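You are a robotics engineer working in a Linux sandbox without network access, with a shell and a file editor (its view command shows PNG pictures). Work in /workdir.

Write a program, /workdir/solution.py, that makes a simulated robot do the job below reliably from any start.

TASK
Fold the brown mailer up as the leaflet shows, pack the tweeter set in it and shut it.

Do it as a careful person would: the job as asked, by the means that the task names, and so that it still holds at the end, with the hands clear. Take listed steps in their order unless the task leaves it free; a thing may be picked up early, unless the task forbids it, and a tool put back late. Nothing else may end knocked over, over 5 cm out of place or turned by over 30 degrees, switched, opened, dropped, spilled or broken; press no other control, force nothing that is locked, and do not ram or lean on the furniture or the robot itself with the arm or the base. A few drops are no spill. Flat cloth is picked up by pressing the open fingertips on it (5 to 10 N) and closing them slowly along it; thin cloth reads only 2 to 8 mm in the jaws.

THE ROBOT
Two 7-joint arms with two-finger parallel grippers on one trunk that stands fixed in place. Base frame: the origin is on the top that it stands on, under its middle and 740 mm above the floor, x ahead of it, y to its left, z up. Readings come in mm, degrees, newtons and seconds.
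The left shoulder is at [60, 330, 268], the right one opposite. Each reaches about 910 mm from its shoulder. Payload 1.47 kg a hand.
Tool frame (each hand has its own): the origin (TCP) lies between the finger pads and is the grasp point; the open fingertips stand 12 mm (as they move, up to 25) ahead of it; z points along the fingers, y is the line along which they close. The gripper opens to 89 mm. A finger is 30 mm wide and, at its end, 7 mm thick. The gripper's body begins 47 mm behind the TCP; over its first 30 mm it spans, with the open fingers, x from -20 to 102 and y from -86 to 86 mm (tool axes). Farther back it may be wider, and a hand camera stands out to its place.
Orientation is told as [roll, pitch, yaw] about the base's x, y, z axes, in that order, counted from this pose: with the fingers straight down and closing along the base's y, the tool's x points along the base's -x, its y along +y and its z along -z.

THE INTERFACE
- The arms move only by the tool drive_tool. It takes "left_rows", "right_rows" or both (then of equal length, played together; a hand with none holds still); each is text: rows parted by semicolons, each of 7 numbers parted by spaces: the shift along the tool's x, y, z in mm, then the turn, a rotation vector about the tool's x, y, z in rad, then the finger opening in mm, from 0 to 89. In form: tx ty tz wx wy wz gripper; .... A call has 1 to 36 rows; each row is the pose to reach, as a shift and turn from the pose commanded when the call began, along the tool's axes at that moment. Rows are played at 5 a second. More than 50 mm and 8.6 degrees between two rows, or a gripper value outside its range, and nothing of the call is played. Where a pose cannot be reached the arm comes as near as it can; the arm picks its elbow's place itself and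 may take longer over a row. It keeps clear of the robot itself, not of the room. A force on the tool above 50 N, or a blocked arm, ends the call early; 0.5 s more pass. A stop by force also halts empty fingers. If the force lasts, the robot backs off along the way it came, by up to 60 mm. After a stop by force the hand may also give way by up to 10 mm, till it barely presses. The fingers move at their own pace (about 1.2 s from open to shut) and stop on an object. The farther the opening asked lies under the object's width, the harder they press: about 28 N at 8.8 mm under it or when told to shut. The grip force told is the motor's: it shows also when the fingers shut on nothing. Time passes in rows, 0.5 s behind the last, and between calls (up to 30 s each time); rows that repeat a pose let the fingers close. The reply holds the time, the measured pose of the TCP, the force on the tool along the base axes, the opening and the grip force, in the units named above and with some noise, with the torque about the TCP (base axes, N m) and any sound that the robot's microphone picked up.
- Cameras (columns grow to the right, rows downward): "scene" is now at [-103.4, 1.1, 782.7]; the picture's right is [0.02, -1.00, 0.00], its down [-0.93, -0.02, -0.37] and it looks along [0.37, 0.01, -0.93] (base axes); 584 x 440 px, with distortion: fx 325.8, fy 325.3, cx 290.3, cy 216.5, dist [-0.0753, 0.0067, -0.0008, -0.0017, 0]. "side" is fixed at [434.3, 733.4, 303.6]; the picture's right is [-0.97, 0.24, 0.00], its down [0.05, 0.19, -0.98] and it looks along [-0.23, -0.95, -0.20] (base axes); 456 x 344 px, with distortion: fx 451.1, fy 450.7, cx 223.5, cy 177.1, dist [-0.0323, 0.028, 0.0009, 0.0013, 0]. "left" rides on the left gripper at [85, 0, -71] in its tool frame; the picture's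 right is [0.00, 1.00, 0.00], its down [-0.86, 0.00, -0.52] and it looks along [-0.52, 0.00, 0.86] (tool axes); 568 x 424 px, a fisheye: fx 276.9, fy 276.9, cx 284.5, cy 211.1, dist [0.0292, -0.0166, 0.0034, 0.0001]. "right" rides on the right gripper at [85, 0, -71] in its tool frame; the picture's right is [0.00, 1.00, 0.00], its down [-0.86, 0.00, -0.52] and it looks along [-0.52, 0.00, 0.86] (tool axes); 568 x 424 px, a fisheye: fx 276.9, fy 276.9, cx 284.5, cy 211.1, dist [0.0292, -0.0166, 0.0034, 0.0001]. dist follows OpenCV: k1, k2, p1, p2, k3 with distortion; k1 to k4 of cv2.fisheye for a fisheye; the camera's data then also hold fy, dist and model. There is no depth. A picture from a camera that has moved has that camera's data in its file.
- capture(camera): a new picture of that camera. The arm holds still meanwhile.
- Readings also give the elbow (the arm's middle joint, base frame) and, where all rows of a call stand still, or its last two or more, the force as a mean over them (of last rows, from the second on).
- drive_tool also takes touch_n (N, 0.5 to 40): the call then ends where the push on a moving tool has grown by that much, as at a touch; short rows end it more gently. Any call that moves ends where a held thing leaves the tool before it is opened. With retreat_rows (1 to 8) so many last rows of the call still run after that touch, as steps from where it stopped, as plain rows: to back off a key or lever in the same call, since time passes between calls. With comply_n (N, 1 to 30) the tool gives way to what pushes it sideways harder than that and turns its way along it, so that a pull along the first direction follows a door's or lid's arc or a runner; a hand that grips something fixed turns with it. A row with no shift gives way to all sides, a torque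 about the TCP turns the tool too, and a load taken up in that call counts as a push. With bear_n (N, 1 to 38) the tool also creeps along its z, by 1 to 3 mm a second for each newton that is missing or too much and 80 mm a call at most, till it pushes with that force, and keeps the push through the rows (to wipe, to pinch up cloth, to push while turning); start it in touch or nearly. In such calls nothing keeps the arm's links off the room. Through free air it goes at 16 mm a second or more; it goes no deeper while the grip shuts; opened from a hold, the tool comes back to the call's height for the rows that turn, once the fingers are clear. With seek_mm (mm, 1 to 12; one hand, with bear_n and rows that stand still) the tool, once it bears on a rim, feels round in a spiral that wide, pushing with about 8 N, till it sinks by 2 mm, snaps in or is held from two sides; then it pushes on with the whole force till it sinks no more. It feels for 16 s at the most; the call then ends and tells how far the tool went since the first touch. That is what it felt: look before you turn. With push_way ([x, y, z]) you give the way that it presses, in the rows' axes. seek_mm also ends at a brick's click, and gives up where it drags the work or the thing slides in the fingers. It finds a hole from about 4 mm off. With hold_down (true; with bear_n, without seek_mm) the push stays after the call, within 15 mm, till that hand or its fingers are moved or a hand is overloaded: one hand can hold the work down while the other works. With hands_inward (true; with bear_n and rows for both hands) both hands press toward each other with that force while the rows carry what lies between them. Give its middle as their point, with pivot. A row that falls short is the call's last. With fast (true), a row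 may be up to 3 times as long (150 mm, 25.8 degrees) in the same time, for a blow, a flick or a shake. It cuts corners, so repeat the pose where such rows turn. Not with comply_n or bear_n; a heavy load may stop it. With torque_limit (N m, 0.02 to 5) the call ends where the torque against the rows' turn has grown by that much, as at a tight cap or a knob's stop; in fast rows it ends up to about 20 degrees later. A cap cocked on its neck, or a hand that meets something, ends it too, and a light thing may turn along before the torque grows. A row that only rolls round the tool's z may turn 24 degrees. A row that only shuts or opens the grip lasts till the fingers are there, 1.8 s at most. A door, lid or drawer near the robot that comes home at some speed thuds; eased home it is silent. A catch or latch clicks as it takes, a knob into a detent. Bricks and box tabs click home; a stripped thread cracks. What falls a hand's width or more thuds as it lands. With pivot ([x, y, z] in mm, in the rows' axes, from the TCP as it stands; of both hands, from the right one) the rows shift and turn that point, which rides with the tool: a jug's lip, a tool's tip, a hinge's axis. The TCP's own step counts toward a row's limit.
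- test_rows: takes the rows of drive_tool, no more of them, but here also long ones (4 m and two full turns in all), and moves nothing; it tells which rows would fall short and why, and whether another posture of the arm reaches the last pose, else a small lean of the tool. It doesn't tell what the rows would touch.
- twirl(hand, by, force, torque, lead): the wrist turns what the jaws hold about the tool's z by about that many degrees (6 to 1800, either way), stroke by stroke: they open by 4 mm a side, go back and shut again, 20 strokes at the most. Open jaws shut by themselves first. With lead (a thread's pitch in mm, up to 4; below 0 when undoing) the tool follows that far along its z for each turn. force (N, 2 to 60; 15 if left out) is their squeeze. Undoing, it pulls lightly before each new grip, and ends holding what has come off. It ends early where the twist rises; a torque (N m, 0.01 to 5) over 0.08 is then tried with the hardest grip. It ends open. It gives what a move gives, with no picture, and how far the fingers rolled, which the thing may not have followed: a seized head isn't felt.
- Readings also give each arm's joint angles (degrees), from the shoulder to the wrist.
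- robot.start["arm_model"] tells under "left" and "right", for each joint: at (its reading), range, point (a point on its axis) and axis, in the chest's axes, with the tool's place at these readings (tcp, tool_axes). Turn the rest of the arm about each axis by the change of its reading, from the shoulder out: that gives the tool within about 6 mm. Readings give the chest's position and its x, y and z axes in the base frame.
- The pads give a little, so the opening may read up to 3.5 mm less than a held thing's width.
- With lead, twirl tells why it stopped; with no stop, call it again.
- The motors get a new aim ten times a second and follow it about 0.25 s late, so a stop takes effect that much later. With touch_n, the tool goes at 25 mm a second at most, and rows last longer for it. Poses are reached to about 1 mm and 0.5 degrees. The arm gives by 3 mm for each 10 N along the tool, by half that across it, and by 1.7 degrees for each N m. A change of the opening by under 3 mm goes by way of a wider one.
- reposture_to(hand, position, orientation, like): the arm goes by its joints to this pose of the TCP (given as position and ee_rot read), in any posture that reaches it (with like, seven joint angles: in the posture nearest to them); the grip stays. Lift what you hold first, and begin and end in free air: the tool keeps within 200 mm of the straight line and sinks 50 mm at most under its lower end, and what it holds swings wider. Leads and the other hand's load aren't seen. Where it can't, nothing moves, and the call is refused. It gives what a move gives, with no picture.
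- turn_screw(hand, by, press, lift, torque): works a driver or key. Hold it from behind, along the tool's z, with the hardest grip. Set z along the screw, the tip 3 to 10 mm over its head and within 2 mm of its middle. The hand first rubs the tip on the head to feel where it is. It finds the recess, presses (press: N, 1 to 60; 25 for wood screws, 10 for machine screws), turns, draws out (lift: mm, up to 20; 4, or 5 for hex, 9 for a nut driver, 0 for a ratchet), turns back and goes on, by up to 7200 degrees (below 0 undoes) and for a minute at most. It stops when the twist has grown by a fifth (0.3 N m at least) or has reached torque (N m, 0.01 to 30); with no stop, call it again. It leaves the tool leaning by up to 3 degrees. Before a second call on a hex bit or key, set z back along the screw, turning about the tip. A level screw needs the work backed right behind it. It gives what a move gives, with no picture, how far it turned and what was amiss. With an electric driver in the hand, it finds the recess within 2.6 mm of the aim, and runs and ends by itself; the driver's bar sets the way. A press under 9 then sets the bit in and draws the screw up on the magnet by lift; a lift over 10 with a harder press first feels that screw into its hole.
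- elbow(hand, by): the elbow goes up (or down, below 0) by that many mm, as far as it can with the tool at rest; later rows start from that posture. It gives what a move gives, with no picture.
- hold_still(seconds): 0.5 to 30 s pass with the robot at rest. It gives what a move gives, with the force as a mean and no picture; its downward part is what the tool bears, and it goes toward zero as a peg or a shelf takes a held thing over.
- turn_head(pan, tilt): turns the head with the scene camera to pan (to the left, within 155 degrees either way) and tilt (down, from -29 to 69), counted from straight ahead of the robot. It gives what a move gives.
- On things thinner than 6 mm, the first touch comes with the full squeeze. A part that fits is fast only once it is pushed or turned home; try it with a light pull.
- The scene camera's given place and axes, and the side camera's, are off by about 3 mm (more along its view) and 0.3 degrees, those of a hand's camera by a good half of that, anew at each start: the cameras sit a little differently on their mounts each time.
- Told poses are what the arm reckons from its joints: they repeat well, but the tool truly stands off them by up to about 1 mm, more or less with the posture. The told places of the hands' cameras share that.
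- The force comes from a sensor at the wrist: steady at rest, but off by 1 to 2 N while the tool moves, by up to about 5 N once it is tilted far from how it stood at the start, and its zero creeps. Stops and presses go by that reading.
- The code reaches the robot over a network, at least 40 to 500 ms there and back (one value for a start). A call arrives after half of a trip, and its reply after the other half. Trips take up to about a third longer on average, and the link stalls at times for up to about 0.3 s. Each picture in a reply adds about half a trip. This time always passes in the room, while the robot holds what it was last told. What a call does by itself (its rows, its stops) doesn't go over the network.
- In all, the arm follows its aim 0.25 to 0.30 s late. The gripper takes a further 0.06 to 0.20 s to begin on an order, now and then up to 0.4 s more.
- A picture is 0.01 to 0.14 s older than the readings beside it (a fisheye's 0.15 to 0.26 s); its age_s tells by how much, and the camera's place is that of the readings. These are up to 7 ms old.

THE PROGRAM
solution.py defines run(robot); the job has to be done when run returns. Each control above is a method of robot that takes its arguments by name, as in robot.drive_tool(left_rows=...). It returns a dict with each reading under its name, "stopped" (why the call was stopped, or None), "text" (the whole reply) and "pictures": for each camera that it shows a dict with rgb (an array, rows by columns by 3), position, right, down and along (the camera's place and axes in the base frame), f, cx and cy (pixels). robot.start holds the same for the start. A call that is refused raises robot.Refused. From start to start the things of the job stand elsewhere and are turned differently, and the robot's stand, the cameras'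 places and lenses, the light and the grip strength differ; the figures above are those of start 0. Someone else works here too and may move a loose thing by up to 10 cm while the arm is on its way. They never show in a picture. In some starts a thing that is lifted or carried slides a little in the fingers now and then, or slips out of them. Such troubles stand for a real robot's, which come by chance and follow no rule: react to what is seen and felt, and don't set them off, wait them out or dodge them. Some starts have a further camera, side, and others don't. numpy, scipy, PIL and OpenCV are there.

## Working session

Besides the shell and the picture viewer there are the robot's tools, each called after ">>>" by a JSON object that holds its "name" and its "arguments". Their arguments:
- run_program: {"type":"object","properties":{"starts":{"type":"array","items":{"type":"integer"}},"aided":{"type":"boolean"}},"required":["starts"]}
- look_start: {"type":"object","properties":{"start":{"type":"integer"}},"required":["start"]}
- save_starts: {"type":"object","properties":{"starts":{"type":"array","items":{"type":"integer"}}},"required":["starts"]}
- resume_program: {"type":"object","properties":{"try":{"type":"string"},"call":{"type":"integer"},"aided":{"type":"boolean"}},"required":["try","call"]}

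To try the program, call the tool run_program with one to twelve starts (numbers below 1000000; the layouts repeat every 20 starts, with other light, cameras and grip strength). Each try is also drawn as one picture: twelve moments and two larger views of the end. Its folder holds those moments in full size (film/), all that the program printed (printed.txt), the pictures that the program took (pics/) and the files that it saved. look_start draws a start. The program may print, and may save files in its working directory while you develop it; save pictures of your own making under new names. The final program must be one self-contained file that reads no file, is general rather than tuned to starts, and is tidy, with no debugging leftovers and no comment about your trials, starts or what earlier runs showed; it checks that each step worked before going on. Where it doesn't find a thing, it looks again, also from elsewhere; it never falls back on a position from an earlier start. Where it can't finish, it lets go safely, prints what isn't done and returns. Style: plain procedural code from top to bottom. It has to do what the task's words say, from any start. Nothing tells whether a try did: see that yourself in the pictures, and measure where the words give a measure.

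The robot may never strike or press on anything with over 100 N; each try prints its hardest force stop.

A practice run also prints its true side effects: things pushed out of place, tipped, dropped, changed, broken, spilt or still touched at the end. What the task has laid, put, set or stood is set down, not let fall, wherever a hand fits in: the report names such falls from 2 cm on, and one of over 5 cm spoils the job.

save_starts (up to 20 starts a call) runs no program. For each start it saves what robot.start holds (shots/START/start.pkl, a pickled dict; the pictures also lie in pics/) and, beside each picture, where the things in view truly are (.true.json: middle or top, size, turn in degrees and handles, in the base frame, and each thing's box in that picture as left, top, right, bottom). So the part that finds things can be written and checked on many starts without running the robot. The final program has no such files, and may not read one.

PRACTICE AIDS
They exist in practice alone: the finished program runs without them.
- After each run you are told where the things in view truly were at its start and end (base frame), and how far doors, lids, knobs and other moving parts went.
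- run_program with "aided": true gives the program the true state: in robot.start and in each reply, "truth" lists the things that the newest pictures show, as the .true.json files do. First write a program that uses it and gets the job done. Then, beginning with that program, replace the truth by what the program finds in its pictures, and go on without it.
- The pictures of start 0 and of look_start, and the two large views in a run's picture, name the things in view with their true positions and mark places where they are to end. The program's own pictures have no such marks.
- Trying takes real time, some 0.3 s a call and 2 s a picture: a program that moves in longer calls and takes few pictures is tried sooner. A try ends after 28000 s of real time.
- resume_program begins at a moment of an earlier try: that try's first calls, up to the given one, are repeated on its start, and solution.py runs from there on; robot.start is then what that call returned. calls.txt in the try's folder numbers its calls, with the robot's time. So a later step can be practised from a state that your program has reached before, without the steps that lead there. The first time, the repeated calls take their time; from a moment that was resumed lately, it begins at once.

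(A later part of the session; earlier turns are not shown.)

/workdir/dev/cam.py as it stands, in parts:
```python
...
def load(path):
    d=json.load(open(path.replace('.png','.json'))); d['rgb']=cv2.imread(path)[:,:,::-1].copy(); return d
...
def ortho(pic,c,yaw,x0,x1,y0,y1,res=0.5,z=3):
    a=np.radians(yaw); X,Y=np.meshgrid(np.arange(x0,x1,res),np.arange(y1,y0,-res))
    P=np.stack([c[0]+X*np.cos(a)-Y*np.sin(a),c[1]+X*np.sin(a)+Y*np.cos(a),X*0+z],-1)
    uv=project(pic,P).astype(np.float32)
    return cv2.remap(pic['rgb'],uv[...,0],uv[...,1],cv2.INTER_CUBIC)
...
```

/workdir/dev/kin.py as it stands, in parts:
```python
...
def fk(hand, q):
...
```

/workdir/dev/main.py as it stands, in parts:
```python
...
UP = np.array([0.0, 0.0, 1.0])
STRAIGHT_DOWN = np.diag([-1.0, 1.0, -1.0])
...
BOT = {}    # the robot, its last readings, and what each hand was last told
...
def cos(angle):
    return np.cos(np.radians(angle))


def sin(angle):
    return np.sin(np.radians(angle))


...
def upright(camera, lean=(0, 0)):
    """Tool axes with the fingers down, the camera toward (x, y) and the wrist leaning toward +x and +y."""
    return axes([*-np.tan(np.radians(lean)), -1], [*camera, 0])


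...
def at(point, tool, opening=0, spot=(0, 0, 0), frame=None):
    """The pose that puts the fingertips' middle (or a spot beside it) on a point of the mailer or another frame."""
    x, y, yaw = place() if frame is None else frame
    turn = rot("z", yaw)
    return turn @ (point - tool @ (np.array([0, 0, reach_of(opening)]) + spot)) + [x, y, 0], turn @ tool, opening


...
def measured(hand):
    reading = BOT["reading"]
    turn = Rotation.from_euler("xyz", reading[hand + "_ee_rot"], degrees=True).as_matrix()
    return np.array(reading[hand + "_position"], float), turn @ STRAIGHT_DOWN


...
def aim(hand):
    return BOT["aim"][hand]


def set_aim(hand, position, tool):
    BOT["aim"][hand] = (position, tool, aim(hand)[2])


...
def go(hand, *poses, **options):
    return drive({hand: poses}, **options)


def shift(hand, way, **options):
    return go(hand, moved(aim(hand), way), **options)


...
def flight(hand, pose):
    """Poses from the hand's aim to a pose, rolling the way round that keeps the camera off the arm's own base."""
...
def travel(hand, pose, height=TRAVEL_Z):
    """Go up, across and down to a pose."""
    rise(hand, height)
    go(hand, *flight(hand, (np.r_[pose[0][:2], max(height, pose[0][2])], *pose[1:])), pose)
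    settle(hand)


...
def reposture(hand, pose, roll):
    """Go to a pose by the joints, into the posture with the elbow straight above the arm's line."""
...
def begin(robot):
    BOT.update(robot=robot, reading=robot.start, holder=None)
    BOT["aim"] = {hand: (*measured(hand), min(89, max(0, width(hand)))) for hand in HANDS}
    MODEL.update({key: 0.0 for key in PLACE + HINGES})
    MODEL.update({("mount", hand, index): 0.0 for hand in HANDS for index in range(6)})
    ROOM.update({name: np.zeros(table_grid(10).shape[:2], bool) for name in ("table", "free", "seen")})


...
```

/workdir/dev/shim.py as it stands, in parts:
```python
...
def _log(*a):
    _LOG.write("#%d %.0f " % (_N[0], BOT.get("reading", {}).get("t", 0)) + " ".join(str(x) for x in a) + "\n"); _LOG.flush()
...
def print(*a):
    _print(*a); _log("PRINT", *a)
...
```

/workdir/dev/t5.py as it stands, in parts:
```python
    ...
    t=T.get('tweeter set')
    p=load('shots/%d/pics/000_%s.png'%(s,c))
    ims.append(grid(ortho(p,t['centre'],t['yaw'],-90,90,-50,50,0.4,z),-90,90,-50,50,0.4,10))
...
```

```bash
cd /workdir && cat dev/kin.py; python3 - <<'E'
import pickle,numpy as np
np.set_printoptions(suppress=True,precision=1)
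s=pickle.load(open('shots/3/start.pkl','rb'))
for j in s['arm_model']['right']['joints'] if 'joints' in s['arm_model']['right'] else s['arm_model']['right']: print(j)
print(s['text'][:1500])
E
python3 - <<'E'
import cv2,numpy as np,os
ims=[]
for s in (3,0,7,19,15,10):
    p=f'/workdir/shots/{s}/pics/000_scene.png'
    a=cv2.imread(p); a=cv2.resize(a,(500,377)); cv2.putText(a,str(s),(5,25),0,0.9,(0,0,255),2); ims.append(a)
cv2.imwrite('/workdir/v.png',np.vstack([np.hstack(ims[:3]),np.hstack(ims[3:])]))
E
```

```text
import numpy as np
from scipy.spatial.transform import Rotation as Rot
LO = np.array([-175, -116, -175, -3, -175, -95, -175.0])
HI = np.array([175, 118, 175, 181, 175, 178, 175.0])
LINKS = np.array([[0, 0, 0], [0, 0, 0], [0, 0, 293], [52.5, 0, 0], [-77.5, 0, 342.5], [0, 0, 0], [-76, 0, 97], [0, 0, 149.8]], float)
def fk(hand, q):
    s = -1.0 if hand == "left" else 1.0
    p = np.array([60.0, -330.0 * s, 268.0]); R = np.eye(3)
    pts = np.zeros((7, 3)); axs = np.zeros((7, 3)); frames=[]
    for j, a in enumerate(np.radians(q)):
        p = p + R @ LINKS[j]
        pts[j] = p
        if j % 2 == 0:
            c, n = np.cos(a * s), np.sin(a * s)
            axs[j] = R[:, 2] * s
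            R = R @ np.array([[c, -n, 0], [n, c, 0], [0, 0, 1]])
        else:
            c, n = np.cos(a), np.sin(a)
            axs[j] = R[:, 1]
            R = R @ np.array([[c, 0, n], [0, 1, 0], [-n, 0, c]])
        frames.append(R)
    return p + R @ LINKS[7], R * [-1, -1, 1], pts, axs, frames
def ik(hand, p, R, q0, pull=0.3, iters=60):
    q = np.array(q0, float)
    for it in range(iters):
        p1, R1, pts, axs, _ = fk(hand, q)
        e = np.r_[(p - p1) / 300, Rot.from_matrix(R @ R1.T).as_rotvec()]
        J = np.vstack([np.cross(axs, p1 - pts).T / 300, axs.T])
        Ji = J.T @ np.linalg.inv(J @ J.T + 1e-4 * np.eye(6))
        u = (q - (LO + HI) / 2) / ((HI - LO) / 2)
        g = -np.radians(q) * [0, 0, 1, 0, 0.3, 0, 0] - 3 * u ** 9
        dq = Ji @ e + (np.eye(7) - Ji @ J) @ g * (pull if it < iters - 8 else 0)
        dq *= min(1, 0.35 / (np.abs(dq).max() + 1e-9))
        q = np.clip(q + np.degrees(dq), LO + 1, HI - 1)
        if np.abs(dq).max() < 2e-4 and np.abs(e).max() < 1e-3: break
    return q, float(np.linalg.norm(e))
def natural(hand, p, R):
    s = -1.0 if hand == "left" else 1.0
    w = p - R[:, 2] * 247
    az = np.degrees(np.arctan2(w[1] + 330 * s, w[0] - 60)) * s
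    best = None
    for q7 in (-120, 0, 120):
        q, e = ik(hand, p, R, [az, -15, 0, 125, 0, 70, q7])
        u = (q - (LO + HI) / 2) / ((HI - LO) / 2)
        c = e * 1000 + (q[2] / 90) ** 2 + 0.3 * (q[4] / 90) ** 2 + (u ** 8).sum()
        if best is None or c < best[0]: best = (c, q, e)
    return best[1], best[2]
at
range
point
axis
slides
tcp
tool_axes
t: 0.0
left_position: [411.2, 340.7, 260.9]
left_ee_rot: [0.0, 0.0, 0.0]
left_wrist_force: [0.0, 0.0, 0.0]
left_ft_torque: [0.0, 0.0, 0.0]
left_grip_width: 88.9
left_gripper_force: 0.0
left_joint angles: [56.9, -38.4, -46.9, 133.4, -27.7, 76.7, -156.1]
left_elbow: [7.9, 480.0, 520.1]
right_position: [433.6, -329.8, 261.3]
right_ee_rot: [0.0, 0.0, 0.1]
right_wrist_force: [0.0, 0.0, 0.0]
right_ft_torque: [0.0, 0.0, 0.0]
right_grip_width: 88.9
right_gripper_force: 0.0
right_joint angles: [74.3, -44.7, -57.1, 128.7, -36.6, 81.6, -147.3]
right_elbow: [51.8, -521.0, 496.9]
chest position: [-0.1, 0.2, 268.0]
chest axes: [[1.0, 0.0, 0.0], [0.0, 1.0, 0.0], [0.0, 0.0, 1.0]]
```

View /workdir/v.png

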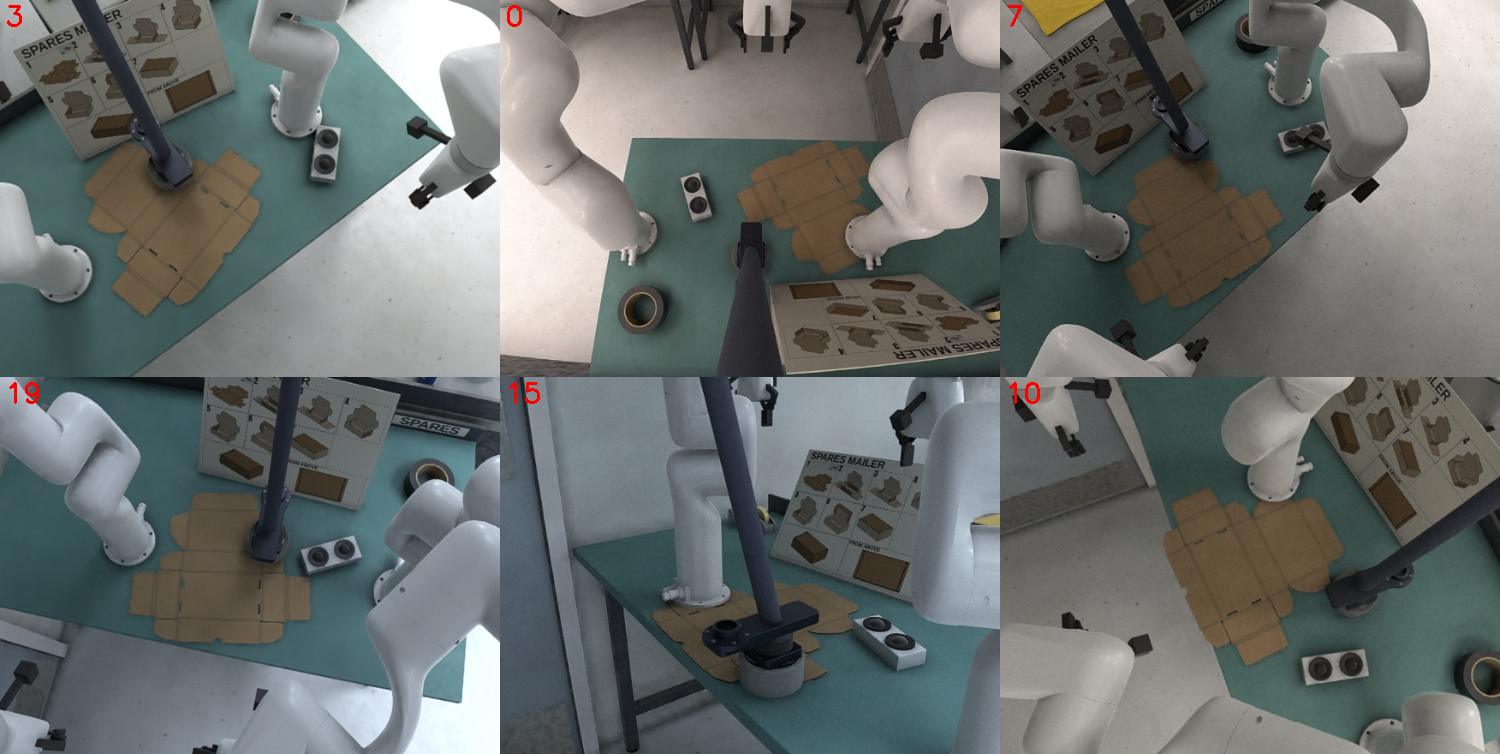

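```bash
cd /workdir && python3 - <<'E'
import sys; sys.path.insert(0,'dev')
from kin import *
import pickle
np.set_printoptions(suppress=True,precision=1,linewidth=200)
for h,q in (('right',[96,-52,-80,169,-75,55,-60]),('right',[64,-21,-38,173,-33,27,-93]),('left',[92,-20,9,174,15,28,-121]),('left',[90,-16,6,174,12,24,-130])):
    p,R,pts,axs,fr=fk(h,q); print(h,'tcp',p,'z',R[:,2],'elbow',pts[3],'j5',pts[4],'j6',pts[5],'j7',pts[6])
s=pickle.load(open('shots/3/start.pkl','rb'))
print(s['arm_model']['right']['range'])
print([k for k in s if k not in('pictures',)])
for n in range(20):
    s=pickle.load(open(f'shots/{n}/start.pkl','rb')); print(n,s['right_elbow'],s['left_elbow'],s['right_position'],s['left_position'])
E
grep -l "wall[xy]" runs/*/printed.txt | head
```

```text
right tcp [ 263.1 -194.1   30. ] z [ 0. -0. -1.] elbow [ 135.  -548.6  455.6] j5 [ 245.4 -267.1  277. ] j6 [ 245.4 -267.1  277. ] j7 [ 256.9 -192.5  179.6]
right tcp [ 262.  -191.3   34.4] z [ 0. -0. -1.] elbow [  60.  -403.8  556.4] j5 [ 215.8 -250.9  281.3] j6 [ 215.8 -250.9  281.3] j7 [ 258.6 -188.5  184.1]
left tcp [16.7 97.1 37.6] z [-0.1  0.  -1. ] elbow [ 53.6 381.7 561.1] j5 [ 28.3 164.  286.7] j6 [ 28.3 164.  286.7] j7 [ 26.1  91.7 187. ]
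left tcp [36.7 93.7 26.1] z [-0.1  0.  -1. ] elbow [ 54.5 360.6 564. ] j5 [ 42.7 161.  275.3] j6 [ 42.7 161.  275.3] j7 [ 44.6  88.6 175.6]
[[-175.0, 175.0], [-116.0, 118.0], [-175.0, 175.0], [-3.0, 181.0], [-175.0, 175.0], [-95.0, 178.0], [-175.0, 175.0]]
['stopped', 'text', 't', 'left_position', 'left_ee_rot', 'left_wrist_force', 'left_ft_torque', 'left_grip_width', 'left_gripper_force', 'left_joint angles', 'left_elbow', 'right_position', 'right_ee_rot', 'right_wrist_force', 'right_ft_torque', 'right_grip_width', 'right_gripper_force', 'right_joint angles', 'right_elbow', 'chest position', 'chest axes', 'arm_model']
0 [51.9, -236.0, 550.1] [147.9, 264.1, 544.0] [456.8, -371.9, 299.7] [461.7, -26.6, 295.7]
1 [46.0, -506.0, 508.0] [93.9, 308.1, 563.0] [386.9, -253.5, 304.6] [454.8, 87.6, 260.0]
2 [62.1, -251.1, 555.1] [142.0, 278.9, 549.9] [417.6, -486.3, 275.3] [462.8, 2.1, 255.2]
3 [51.8, -521.0, 496.9] [7.9, 480.0, 520.1] [433.6, -329.8, 261.3] [411.2, 340.7, 260.9]
4 [21.0, -191.1, 528.2] [136.0, 279.9, 551.7] [423.7, -325.3, 247.4] [462.7, 5.8, 313.3]
5 [25.0, -225.9, 545.0] [110.9, 273.2, 556.0] [364.4, -482.9, 337.3] [388.1, -52.3, 311.2]
6 [77.9, -282.0, 560.8] [195.0, 262.0, 525.0] [461.0, -470.0, 295.8] [520.2, -13.4, 264.3]
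7 [27.0, -482.1, 522.2] [40.9, 359.1, 563.9] [425.5, -329.3, 296.8] [378.7, 99.3, 289.7]
8 [83.2, -443.1, 543.0] [44.8, 358.8, 563.9] [424.2, -186.3, 294.4] [426.9, 177.2, 266.9]
9 [38.9, -509.0, 505.1] [56.8, 326.9, 566.0] [380.5, -263.2, 326.6] [387.4, 56.3, 296.3]
10 [76.9, -255.9, 556.0] [168.9, 273.1, 539.1] [442.8, -463.0, 237.4] [500.3, 3.3, 281.1]
11 [79.2, -457.0, 537.0] [51.9, 352.9, 565.1] [418.6, -198.1, 309.5] [433.1, 164.0, 287.1]
12 [26.0, -531.0, 485.0] [140.9, 269.8, 548.1] [365.4, -284.2, 311.6] [462.9, -4.4, 246.6]
13 [114.0, -248.0, 549.2] [130.1, 282.1, 552.9] [494.5, -427.1, 232.9] [462.6, 13.8, 313.6]
14 [77.0, -458.1, 536.1] [45.0, 362.9, 562.9] [417.5, -199.7, 296.1] [379.6, 97.4, 308.5]
15 [104.9, -280.9, 557.9] [29.0, 258.0, 554.9] [389.1, 37.0, 294.2] [351.4, 535.7, 341.1]
16 [113.0, -270.1, 554.9] [-16.0, 265.0, 549.1] [388.0, 56.0, 329.3] [368.7, 451.4, 314.1]
17 [57.9, -326.9, 565.9] [18.0, 189.9, 527.0] [388.2, -56.1, 309.1] [422.1, 327.4, 262.3]
18 [69.9, -269.1, 559.1] [47.1, 393.0, 559.1] [482.5, -374.7, 293.1] [373.7, 117.2, 331.9]
19 [91.0, -433.9, 545.2] [114.0, 293.9, 559.1] [496.3, -308.6, 255.9] [460.2, 51.5, 257.4]
```

```bash
cd /workdir && cat dev/cam.py dev/top.py
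```

```text
import numpy as np, cv2, json
def load(path):
    d=json.load(open(path.replace('.png','.json'))); d['rgb']=cv2.imread(path)[:,:,::-1].copy(); return d
def project(pic,P):
    P=np.asarray(P,float); d=P-np.array(pic['position'],float)
    x,y,z=d@np.array(pic['right']),d@np.array(pic['down']),d@np.array(pic['along'])
    k=list(pic.get('dist') or [0]*5); fy=pic.get('fy',pic['f'])
    if pic.get('model')=='fisheye':
        r=np.hypot(x,y)+1e-9; t=np.arctan2(r,z); t2=t*t
        s=t*(1+t2*(k[0]+t2*(k[1]+t2*(k[2]+t2*k[3]))))/r
        u,v=x*s,y*s; ok=t<1.25
    else:
        zz=np.maximum(z,1e-3); a,b=x/zz,y/zz; r2=a*a+b*b; g=1+r2*(k[0]+r2*(k[1]+r2*k[4]))
        u=a*g+2*k[2]*a*b+k[3]*(r2+2*a*a); v=b*g+k[2]*(r2+2*b*b)+2*k[3]*a*b; ok=(z>0)&(r2<2.0)
    return np.stack([np.where(ok,u*pic['f']+pic['cx'],-1e3),np.where(ok,v*fy+pic['cy'],-1e3)],-1)
def ortho(pic,c,yaw,x0,x1,y0,y1,res=0.5,z=3):
    a=np.radians(yaw); X,Y=np.meshgrid(np.arange(x0,x1,res),np.arange(y1,y0,-res))
    P=np.stack([c[0]+X*np.cos(a)-Y*np.sin(a),c[1]+X*np.sin(a)+Y*np.cos(a),X*0+z],-1)
    uv=project(pic,P).astype(np.float32)
    return cv2.remap(pic['rgb'],uv[...,0],uv[...,1],cv2.INTER_CUBIC)
def grid(im,x0,x1,y0,y1,res,step=20):
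    im=im.copy()
    for x in np.arange(np.ceil(x0/step)*step,x1,step):
        cv2.putText(im,'%d'%x,(int((x-x0)/res)-10,12),0,0.35,(255,255,0))
        for y in np.arange(np.ceil(y0/step)*step,y1,step):
            cv2.circle(im,(int((x-x0)/res),int((y1-y)/res)),1,(255,0,0) if x and y else (0,0,255),-1)
    for y in np.arange(np.ceil(y0/step)*step,y1,step):
        cv2.putText(im,'%d'%y,(0,int((y1-y)/res)+4),0,0.35,(255,255,0))
    return im
import sys; sys.path.insert(0,'/workdir/dev')
from cam import *; import geo, pickle
ims=[]
for s in map(int,sys.argv[1:]):
    p=load('shots/%d/pics/000_scene.png'%s)
    im=ortho(p,(0,0),-90,-480,480,-330,520,res=2,z=0)
    im=np.clip(im*1.3,0,255).astype(np.uint8)
    st=pickle.load(open('shots/%d/start.pkl'%s,'rb'))
    cv2.putText(im,'%d'%s,(5,20),0,0.7,(255,255,0),2)
    for y in (-330,0,330): cv2.circle(im,(int((480-y)/2),int((520-(60 if y else 0))/2)),31 if y else 25,(255,0,0),1)
    ims.append(im)
while len(ims)%3: ims.append(ims[0]*0)
cv2.imwrite('v.png',np.vstack([np.hstack(ims[i:i+3]) for i in range(0,len(ims),3)])[:,:,::-1])
```

```bash
cd /workdir && python3 - <<'E'
import sys; sys.path.insert(0,'/workdir/dev')
from cam import *; import os
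ims=[]
for s in range(20):
    out=None
    for c in ('scene','left','right','side'):
        f='shots/%d/pics/000_%s.png'%(s,c)
        if not os.path.exists(f): continue
        p=load(f); im=ortho(p,(0,0),-90,-1000,1000,-420,620,res=5,z=0).astype(float)
        g=((im[...,1]-im[...,0])/(im.sum(2)+30)>0.05)&(im[...,1]>=im[...,2]-6)
        if out is None: out=im.copy()
        out[g]=(0,200,0)
    im=out.astype(np.uint8)
    cv2.putText(im,'%d'%s,(5,20),0,0.7,(255,255,0),2)
    for y in range(-900,901,100): cv2.line(im,(int((1000-y)/5),195 if y%500 else 180),(int((1000-y)/5),207),(255,0,0),1)
    for y in (-330,0,330): cv2.circle(im,(int((1000-y)/5),int((620-(60 if y else 0))/5)),12 if y else 10,(255,0,0),1)
    ims.append(im)
cv2.imwrite('v.png',np.vstack([np.hstack(ims[i:i+4]) for i in range(0,len(ims),4)])[:,:,::-1])
E
```

```text
(no output)
```

View /workdir/v.png

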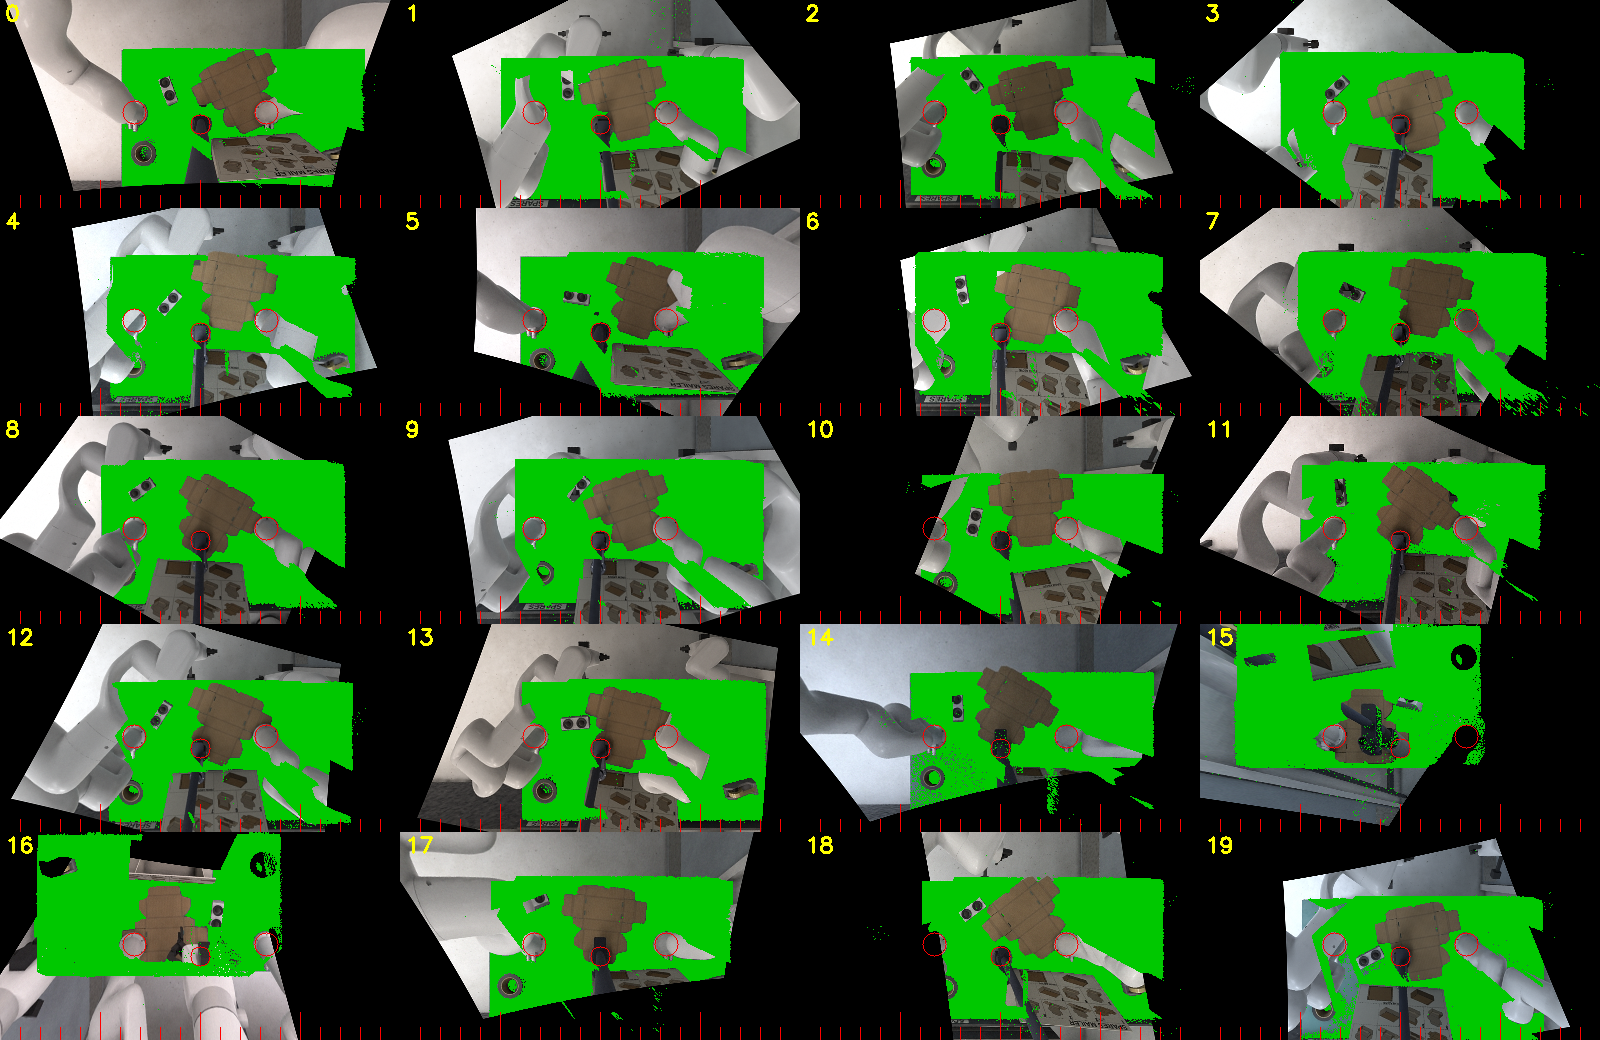

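```bash
cd /workdir && cat > dev/x2.py <<'E'
def _run(robot):
    begin(robot)
    def rep(tag,h="right"):
        r=BOT["reading"]; _log(tag,np.round(r[h+"_joint angles"]).astype(int),np.round(r[h+"_elbow"]).astype(int))
    reposture("left",(np.array([300.,260,300]),upright((1,0)),0),23)
    h="right"
    def pose(x,y,z,roll):
        a=np.degrees(np.arctan2(y+330,x-60))+roll
        return (np.array([x,y,z],float),upright((cos(a),sin(a))),0)
    def reset(q3):
        p,t,_=pose(300,-220,280,0)
        BOT["reading"]=robot.reposture_to(hand=h,position=[float(v) for v in p],like=[23-q3*0.8,-35,q3,143,q3*0.5,72,0],orientation=[float(v) for v in Rotation.from_matrix(t@STRAIGHT_DOWN).as_euler("xyz",degrees=True)])
        set_aim(h,*measured(h)); rep("reset %d"%q3)
    def to(*a):
        go(h,*flight(h,pose(*a))); rep(a)
    reset(0)
    for roll in (60,100,130,153,153,100,0,-100,-130,-153,-153,0): to(275,-220,280,roll)
    reset(0)
    for y,x in ((-200,320),(-200,280),(-200,260),(-200,240),(-200,225),(-200,225),(-150,200),(-100,100),(-200,320)): to(x,y,70,0)
    for roll in (100,-100):
        reset(0)
        for y,x in ((-200,320),(-200,260),(-200,240),(-200,225),(-200,320)): to(x,y,70,roll)
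    for roll in (100,-100):
        reset(25)
        for y,x in ((-200,320),(-200,260),(-200,240),(-200,225),(-200,320)): to(x,y,70,roll)
    BOT["reading"]=robot.elbow(hand=h,by=100); rep("elbow up"); _log(BOT["reading"]["text"][:200])
E
dev/mk dev/x2.py
```

```text
(no output)
```

>>> {"name": "run_program", "arguments": {"starts": [0]}}

```text
start 0: the program ran to its end; ended at 101 s after 49 calls; force stops 0; side effects: none; picture: runs/054_start0/film.png
truly, at the start (base frame, mm): brown mailer middle [227.0, -166.0, 2.0], turned 115.0 degrees; tweeter set middle [171.0, 163.0, 19.0], turned -160.0 degrees; brown mailer inside top [223.0, -167.0, 3.0], turned 115.0 degrees; brown mailer left inner wall middle [304.0, -333.0, 2.0], turned to 0.0 degrees (shut 90.0, open 0.0); brown mailer left front ear middle [351.0, -240.0, 2.0], turned to -0.0 degrees (shut 90.0, open 0.0); brown mailer left wall top middle [291.0, -306.0, 2.0], turned to 0.0 degrees (shut 90.0, open 0.0); brown mailer front wall middle [302.0, -131.0, 2.0], turned to 0.0 degrees (shut 90.0, open 0.0); brown mailer left outer wall middle [279.0, -279.0, 2.0], turned to -0.0 degrees (shut 90.0, open 0.0); brown mailer right front ear middle [251.0, -23.0, 2.0], turned to -0.0 degrees (shut 90.0, open 0.0); brown mailer left back ear middle [202.0, -309.0, 2.0], turned to 0.0 degrees (shut 90.0, open 0.0); brown mailer right outer wall middle [174.0, -52.0, 2.0], turned to -0.0 degrees (shut 90.0, open 0.0); brown mailer right wall top middle [162.0, -25.0, 2.0], turned to 0.0 degrees (shut 90.0, open 0.0); brown mailer right inner wall middle [150.0, 2.0, 2.0], turned to 0.0 degrees (shut 90.0, open 0.0)
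truly, at the end (base frame, mm): brown mailer middle [227.0, -166.0, 2.0], turned 115.0 degrees; tweeter set middle [171.0, 163.0, 19.0], turned -160.0 degrees; brown mailer inside top [223.0, -167.0, 3.0], turned 115.0 degrees; brown mailer left front ear middle [351.0, -240.0, 2.0], turned to -0.0 degrees (shut 90.0, open 0.0); brown mailer front wall middle [302.0, -131.0, 2.0], turned to 0.0 degrees (shut 90.0, open 0.0); brown mailer left outer wall middle [279.0, -279.0, 2.0], turned to -0.0 degrees (shut 90.0, open 0.0); brown mailer left wall top middle [291.0, -306.0, 2.0], turned to 0.0 degrees (shut 90.0, open 0.0); brown mailer left inner wall middle [304.0, -333.0, 2.0], turned to 0.0 degrees (shut 90.0, open 0.0); brown mailer left back ear middle [202.0, -309.0, 2.0], turned to 0.0 degrees (shut 90.0, open 0.0); brown mailer back wall middle [151.0, -200.0, 2.0], turned to -0.0 degrees (shut 90.0, open 0.0); brown mailer right front ear middle [251.0, -23.0, 2.0], turned to -0.0 degrees (shut 90.0, open 0.0); brown mailer right outer wall middle [174.0, -52.0, 2.0], turned to -0.0 degrees (shut 90.0, open 0.0); brown mailer right wall top middle [162.0, -25.0, 2.0], turned to 0.0 degrees (shut 90.0, open 0.0); brown mailer left lid wing middle [120.0, -331.0, 2.0], turned to 0.0 degrees (shut 90.0, open 0.0); brown mailer right back ear middle [102.0, -91.0, 2.0], turned to 0.0 degrees (shut 90.0, open 0.0); brown mailer lid middle [77.0, -234.0, 2.0], turned to -0.0 degrees (shut 90.0, open 0.0)
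truly, parts that move: brown mailer left inner wall turns from 90 (shut) to 0 (open) degrees: 0 at the start, 0 to 0 on the way, 0 at the end; brown mailer left front ear turns from 90 (shut) to 0 (open) degrees: -0 at the start, -0 to -0 on the way, -0 at the end; brown mailer left wall top turns from 90 (shut) to 0 (open) degrees: 0 at the start, 0 to 0 on the way, 0 at the end; brown mailer front wall turns from 90 (shut) to 0 (open) degrees: 0 at the start, 0 to 0 on the way, 0 at the end; brown mailer left outer wall turns from 90 (shut) to 0 (open) degrees: -0 at the start, -0 to -0 on the way, -0 at the end; brown mailer right front ear turns from 90 (shut) to 0 (open) degrees: -0 at the start, -0 to -0 on the way, -0 at the end; brown mailer left back ear turns from 90 (shut) to 0 (open) degrees: 0 at the start, 0 to 0 on the way, 0 at the end; brown mailer right outer wall turns from 90 (shut) to 0 (open) degrees: -0 at the start, -0 to -0 on the way, -0 at the end
```

```bash
cd /workdir && cut -d' ' -f2- runs/054_start0/log.txt | tr -s ' '
```

```text
8 reset 0 [ 24 -43 1 144 0 79 0] [ -89 -395 518]
11 (275, -220, 280, 60) [ 41 -50 -10 147 -7 82 -52] [ -78 -460 498]
13 (275, -220, 280, 100) [ 53 -52 -18 147 -14 84 -84] [ -48 -500 488]
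14 (275, -220, 280, 130) [ 62 -54 -23 146 -18 85 -108] [ -22 -524 478]
16 (275, -220, 280, 153) [ 69 -57 -27 146 -22 88 -126] [ 2 -543 467]
17 (275, -220, 280, 153) [ 69 -57 -27 146 -22 88 -126] [ 2 -543 468]
20 (275, -220, 280, 100) [ 52 -52 -17 147 -14 83 -84] [ -50 -497 489]
24 (275, -220, 280, 0) [ 23 -49 2 147 2 81 -2] [-112 -402 500]
28 (275, -220, 280, -100) [ -5 -53 21 146 17 85 80] [-142 -293 483]
29 (275, -220, 280, -130) [-14 -56 26 146 22 87 104] [-146 -256 470]
31 (275, -220, 280, -153) [-20 -59 30 146 26 90 122] [-145 -226 457]
32 (275, -220, 280, -153) [-20 -59 30 146 26 90 122] [-145 -226 457]
38 (275, -220, 280, 0) [ 24 -49 2 147 2 81 -2] [-110 -404 501]
39 reset 0 [ 24 -43 1 144 0 79 0] [ -89 -395 517]
41 (320, -200, 70, 0) [ 24 -17 2 164 2 33 -1] [ 27 -343 564]
42 (280, -200, 70, 0) [ 28 -26 4 171 3 34 -2] [ -12 -364 555]
43 (260, -200, 70, 0) [ 30 -30 5 174 4 36 -3] [ -31 -377 547]
44 (240, -200, 70, 0) [ 32 -36 5 177 5 38 -3] [ -52 -395 536]
45 (225, -200, 70, 0) [ 35 -40 6 179 6 40 -4] [ -65 -410 526]
46 (225, -200, 70, 0) [ 35 -40 6 179 6 40 -4] [ -65 -410 526]
48 (200, -150, 70, 0) [ 46 -34 10 176 9 38 -5] [ -30 -409 541]
49 (100, -100, 70, 0) [ 68 -32 17 175 15 38 -10] [ 2 -430 542]
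52 (320, -200, 70, 0) [ 24 -17 2 164 1 32 -1] [ 27 -343 564]
54 reset 0 [ 24 -44 0 145 0 78 0] [ -90 -397 516]
58 (320, -200, 70, 100) [ 47 -18 -23 164 -13 34 -91] [ 45 -377 562]
59 (260, -200, 70, 100) [ 47 -31 -18 174 -16 38 -89] [ -3 -422 544]
60 (240, -200, 70, 100) [ 48 -37 -17 177 -16 40 -89] [ -18 -440 533]
61 (225, -200, 70, 100) [ 49 -41 -16 179 -16 42 -89] [ -30 -455 523]
63 (320, -200, 70, 100) [ 47 -18 -23 164 -13 34 -90] [ 44 -377 562]
66 reset 0 [ 24 -44 1 145 0 79 0] [ -91 -396 516]
70 (320, -200, 70, -100) [ 1 -19 29 164 16 34 89] [ 9 -306 560]
71 (260, -200, 70, -100) [ 12 -33 27 173 23 39 84] [ -61 -332 540]
72 (240, -200, 70, -100) [ 17 -38 27 176 25 42 83] [ -84 -348 528]
73 (225, -200, 70, -100) [ 20 -42 27 178 26 44 83] [-102 -364 516]
75 (320, -200, 70, -100) [ 1 -19 29 164 16 34 88] [ 9 -306 560]
78 reset 25 [ 6 -45 14 144 10 80 -11] [-113 -334 511]
82 (320, -200, 70, 100) [ 29 -17 -3 164 -2 33 -99] [ 31 -349 564]
83 (260, -200, 70, 100) [ 33 -30 0 174 0 36 -99] [ -26 -387 547]
84 (240, -200, 70, 100) [ 36 -36 0 177 0 39 -100] [ -45 -405 536]
85 (225, -200, 70, 100) [ 38 -40 1 179 1 41 -100] [ -57 -420 526]
87 (320, -200, 70, 100) [ 29 -17 -3 164 -2 33 -99] [ 31 -350 564]
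90 reset 25 [ 5 -45 14 144 10 80 -11] [-111 -333 512]
94 (320, -200, 70, -100) [-19 -25 52 163 33 38 77] [ -15 -260 547]
95 (260, -200, 70, -100) [ -3 -38 47 172 41 44 72] [ -92 -283 520]
96 (240, -200, 70, -100) [ 11 -40 35 176 33 43 78] [ -97 -329 521]
98 (225, -200, 70, -100) [ 17 -43 31 178 30 44 81] [-106 -354 514]
99 (320, -200, 70, -100) [ -3 -19 33 164 19 34 86] [ 7 -299 559]
100 elbow up [ -3 -20 33 164 19 34 86] [ 5 -299 559]
100 t: 100.4
[299.7, 260.3, 300.2]
[-0.1, 0.0, 179.9]
[-0.2, 0.4, 0.2]
[-0.07, -0.02, 0.0]
88.9
0.0
left_
100 end
```

```bash
cd /workdir && cat > dev/x2.py <<'E'
def _run(robot):
    begin(robot)
    h="left"; F=(0,0,0)
    for cam,lean in (((1,0),(2,0)),((0.7,-0.7),(12,-12))):
        tool=upright(cam,lean)
        P=lambda x,y,z: at(np.array([x,y,z],float),tool,0,(-15,0,0),F)
        travel(h,P(280,170,12),150)
        go(h,P(280,170,-3),mm=1.5,touch_n=2)
        z=aim(h)[0][2]-P(280,170,0)[0][2]-1.0; _log(z)
        for x,y in ((280,170),(260,160),(230,150),(200,150),(230,150),(280,150),(280,200),(280,260),(280,200),(280,150),(170,140),(280,150)):
            t=go(h,P(x,y,z),mm=5,touch_n=12)
            if t: _log(BOT["reading"]["stopped"])
        for x,y in ((170,140),(280,150),(280,270)):
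            go(h,P(x,y,z),mm=12)
        shift(h,UP*40)
E
dev/mk dev/x2.py
```

```text
(no output)
```

>>> {"name": "resume_program", "arguments": {"try": "052_start3", "call": 39, "aided": true}}

```text
start 3: the program ran to its end; ended at 96 s after 18 calls; force stops 1, the hardest at 50 N; side effects: none; picture: runs/055_start3/film.png
truly, at the start (base frame, mm): brown mailer middle [140.0, -47.0, 2.0], turned 106.0 degrees; tweeter set middle [186.0, 316.0, 19.0], turned -46.0 degrees; brown mailer inside top [136.0, -48.0, 3.0], turned 106.0 degrees; brown mailer left front ear middle [252.0, -139.0, 2.0], turned to -0.0 degrees (shut 90.0, open 0.0); brown mailer left inner wall middle [191.0, -223.0, 2.0], turned to 0.0 degrees (shut 90.0, open 0.0); brown mailer left wall top middle [183.0, -195.0, 2.0], turned to 0.0 degrees (shut 90.0, open 0.0); brown mailer left outer wall middle [175.0, -167.0, 2.0], turned to -0.0 degrees (shut 90.0, open 0.0); brown mailer right front ear middle [185.0, 91.0, 2.0], turned to -0.0 degrees (shut 90.0, open 0.0)
truly, at the end (base frame, mm): brown mailer middle [140.0, -47.0, 2.0], turned 106.0 degrees; tweeter set middle [250.0, 400.0, 19.0], turned 0.0 degrees; brown mailer inside top [136.0, -48.0, 3.0], turned 106.0 degrees; brown mailer right front ear middle [185.0, 91.0, 2.0], turned to -0.0 degrees (shut 90.0, open 0.0); brown mailer right wall top middle [97.0, 102.0, 2.0], turned to 0.0 degrees (shut 90.0, open 0.0); brown mailer right inner wall middle [89.0, 130.0, 2.0], turned to 0.0 degrees (shut 90.0, open 0.0); brown mailer right outer wall middle [105.0, 74.0, 2.0], turned to -0.0 degrees (shut 90.0, open 0.0); brown mailer front wall middle [219.0, -23.0, 2.0], turned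 to 0.0 degrees (shut 90.0, open 0.0); brown mailer right back ear middle [28.0, 46.0, 2.0], turned to 0.0 degrees (shut 90.0, open 0.0); brown mailer back wall middle [60.0, -70.0, 2.0], turned to -0.0 degrees (shut 90.0, open 0.0); brown mailer right lid wing middle [-49.0, 9.0, 2.0], turned to 0.0 degrees (shut 90.0, open 0.0); brown mailer left front ear middle [252.0, -139.0, 2.0], turned to -0.0 degrees (shut 90.0, open 0.0); brown mailer left inner wall middle [191.0, -223.0, 2.0], turned to 0.0 degrees (shut 90.0, open 0.0); brown mailer left wall top middle [183.0, -195.0, 2.0], turned to 0.0 degrees (shut 90.0, open 0.0); brown mailer left outer wall middle [175.0, -167.0, 2.0], turned to -0.0 degrees (shut 90.0, open 0.0); brown mailer lid middle [-18.0, -92.0, 2.0], turned to -0.0 degrees (shut 90.0, open 0.0)
truly, parts that move: brown mailer left front ear turns from 90 (shut) to 0 (open) degrees: -0 at the start, -0 to -0 on the way, -0 at the end; brown mailer left inner wall turns from 90 (shut) to 0 (open) degrees: 0 at the start, 0 to 0 on the way, 0 at the end; brown mailer left wall top turns from 90 (shut) to 0 (open) degrees: 0 at the start, 0 to 0 on the way, 0 at the end; brown mailer left outer wall turns from 90 (shut) to 0 (open) degrees: -0 at the start, -0 to -0 on the way, -0 at the end; brown mailer right front ear turns from 90 (shut) to 0 (open) degrees: -0 at the start, -0 to -0 on the way, -0 at the end; brown mailer left back ear turns from 90 (shut) to 0 (open) degrees: 0 at the start, 0 to 0 on the way, 0 at the end; brown mailer front wall turns from 90 (shut) to 0 (open) degrees: 0 at the start, 0 to 0 on the way, 0 at the end; brown mailer right inner wall turns from 90 (shut) to 0 (open) degrees: 0 at the start, 0 to 0 on the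 way, 0 at the end
^^^^^
  File "solution.py", line 281, in go
    return drive({hand: poses}, **options)
  File "solution.py", line 274, in drive
    raise Mishap(stop.split(";")[0])
<run_path>.Mishap: stopped in row 3 (left hand): the force on the tool passed its limit at 50 N (the readings are from after the stop)
```

```bash
cd /workdir && dev/tr 055_start3 1 40 200 | cut -d' ' -f1,2,4-; head -12 runs/055_start3/log.txt | cut -c1-250
```

```text
#1 69.1 L[292.7 175.4 139.4] F[-0.1 -0.2 0. ] g0 | M=140,-47,106 TW=250,400,19,0 tilt0
#2 71.0 L[294.2 169.6 11.9] F[-0.4 -0.2 0.1] g0 |
#3 71.8 L[294.3 169.6 12.1] F[0. -0.2 0.2] g0 q[18 -10 18 165 10 26 26] |
#4 74.5 L[295.2 169.7 0.4] F[-0.1 -0.1 0.7] g0 TOUCH |
#5 75.4 L[295.3 169.6 0.4] F[-1. 0.2 3.2] g0 |
#6 77.1 L[275.6 160.2 0.8] F[1.3 0.7 3. ] g0 |
#7 79.2 L[245.6 149.8 0.8] F[1.6 0.4 3.2] g0 |
#8 81.0 L[215.8 149.4 0.4] F[2.1 -0.1 3.6] g0 |
#9 82.3 L[219.3 150.4 0.6] F[-1. 1.2 5.6] g0 TOUCH |
#10 83.4 L[221.8 149.2 0.7] F[1.2 0.8 3.6] g0 TOUCH |
#11 84.8 L[229.1 155.4 0.7] F[0.1 1.1 4.1] g0 TOUCH |
#12 86.8 L[240. 174.1 0.6] F[-0.1 -0.2 0. ] g0 TOUCH |
#13 88.1 L[247.6 177. 0.5] F[1.2 0.4 2.3] g0 TOUCH |
#14 89.3 L[248.6 175.3 0.8] F[1.2 -0.1 3.2] g0 TOUCH |
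#15 93.0 L[184.5 139.5 0.6] F[2.1 0.8 3.7] g0 |
#16 94.1 L[185.4 139.6 0.8] F[-0.6 0.4 3.4] g0 TOUCH |
#17 94.9 L[185.4 139.6 0.8] F[-0.7 0.7 4.4] g0 |
#18 96.1 L[193.3 140.6 0.8] F[0.2 -0.3 0.1] g0 q[34 -18 27 175 24 25 38] STOP stopped in row 3 (left hand): the force on the tool passed its limit at 50 N (th |
#4 74 -0.13238633509348574
#9 82 stopped in row 3 (left hand): the force on the tool changed by as much as was asked; the commanded pose now lies on the row's line, as far along as the tool got
#10 83 stopped in row 2 (left hand): the force on the tool changed by as much as was asked; the commanded pose now lies on the row's line, as far along as the tool got
#11 85 stopped in row 4 (left hand): the force on the tool changed by as much as was asked; the commanded pose now lies on the row's line, as far along as the tool got
#12 87 stopped in row 6 (left hand): the force on the tool changed by as much as was asked; the commanded pose now lies on the row's line, as far along as the tool got
#13 88 stopped in row 3 (left hand): the force on the tool changed by as much as was asked; the commanded pose now lies on the row's line, as far along as the tool got
#14 89 stopped in row 3 (left hand): the force on the tool changed by as much as was asked; the commanded pose now lies on the row's line, as far along as the tool got
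#16 94 stopped in row 2 (left hand): the force on the tool changed by as much as was asked; the commanded pose now lies on the row's line, as far along as the tool got
#18 96 Traceback (most recent call last):
  File "solution.py", line 975, in run
    try: _run(_Proxy(robot)); _log("end")
         ~~~~^^^^^^^^^^^^^^^
```

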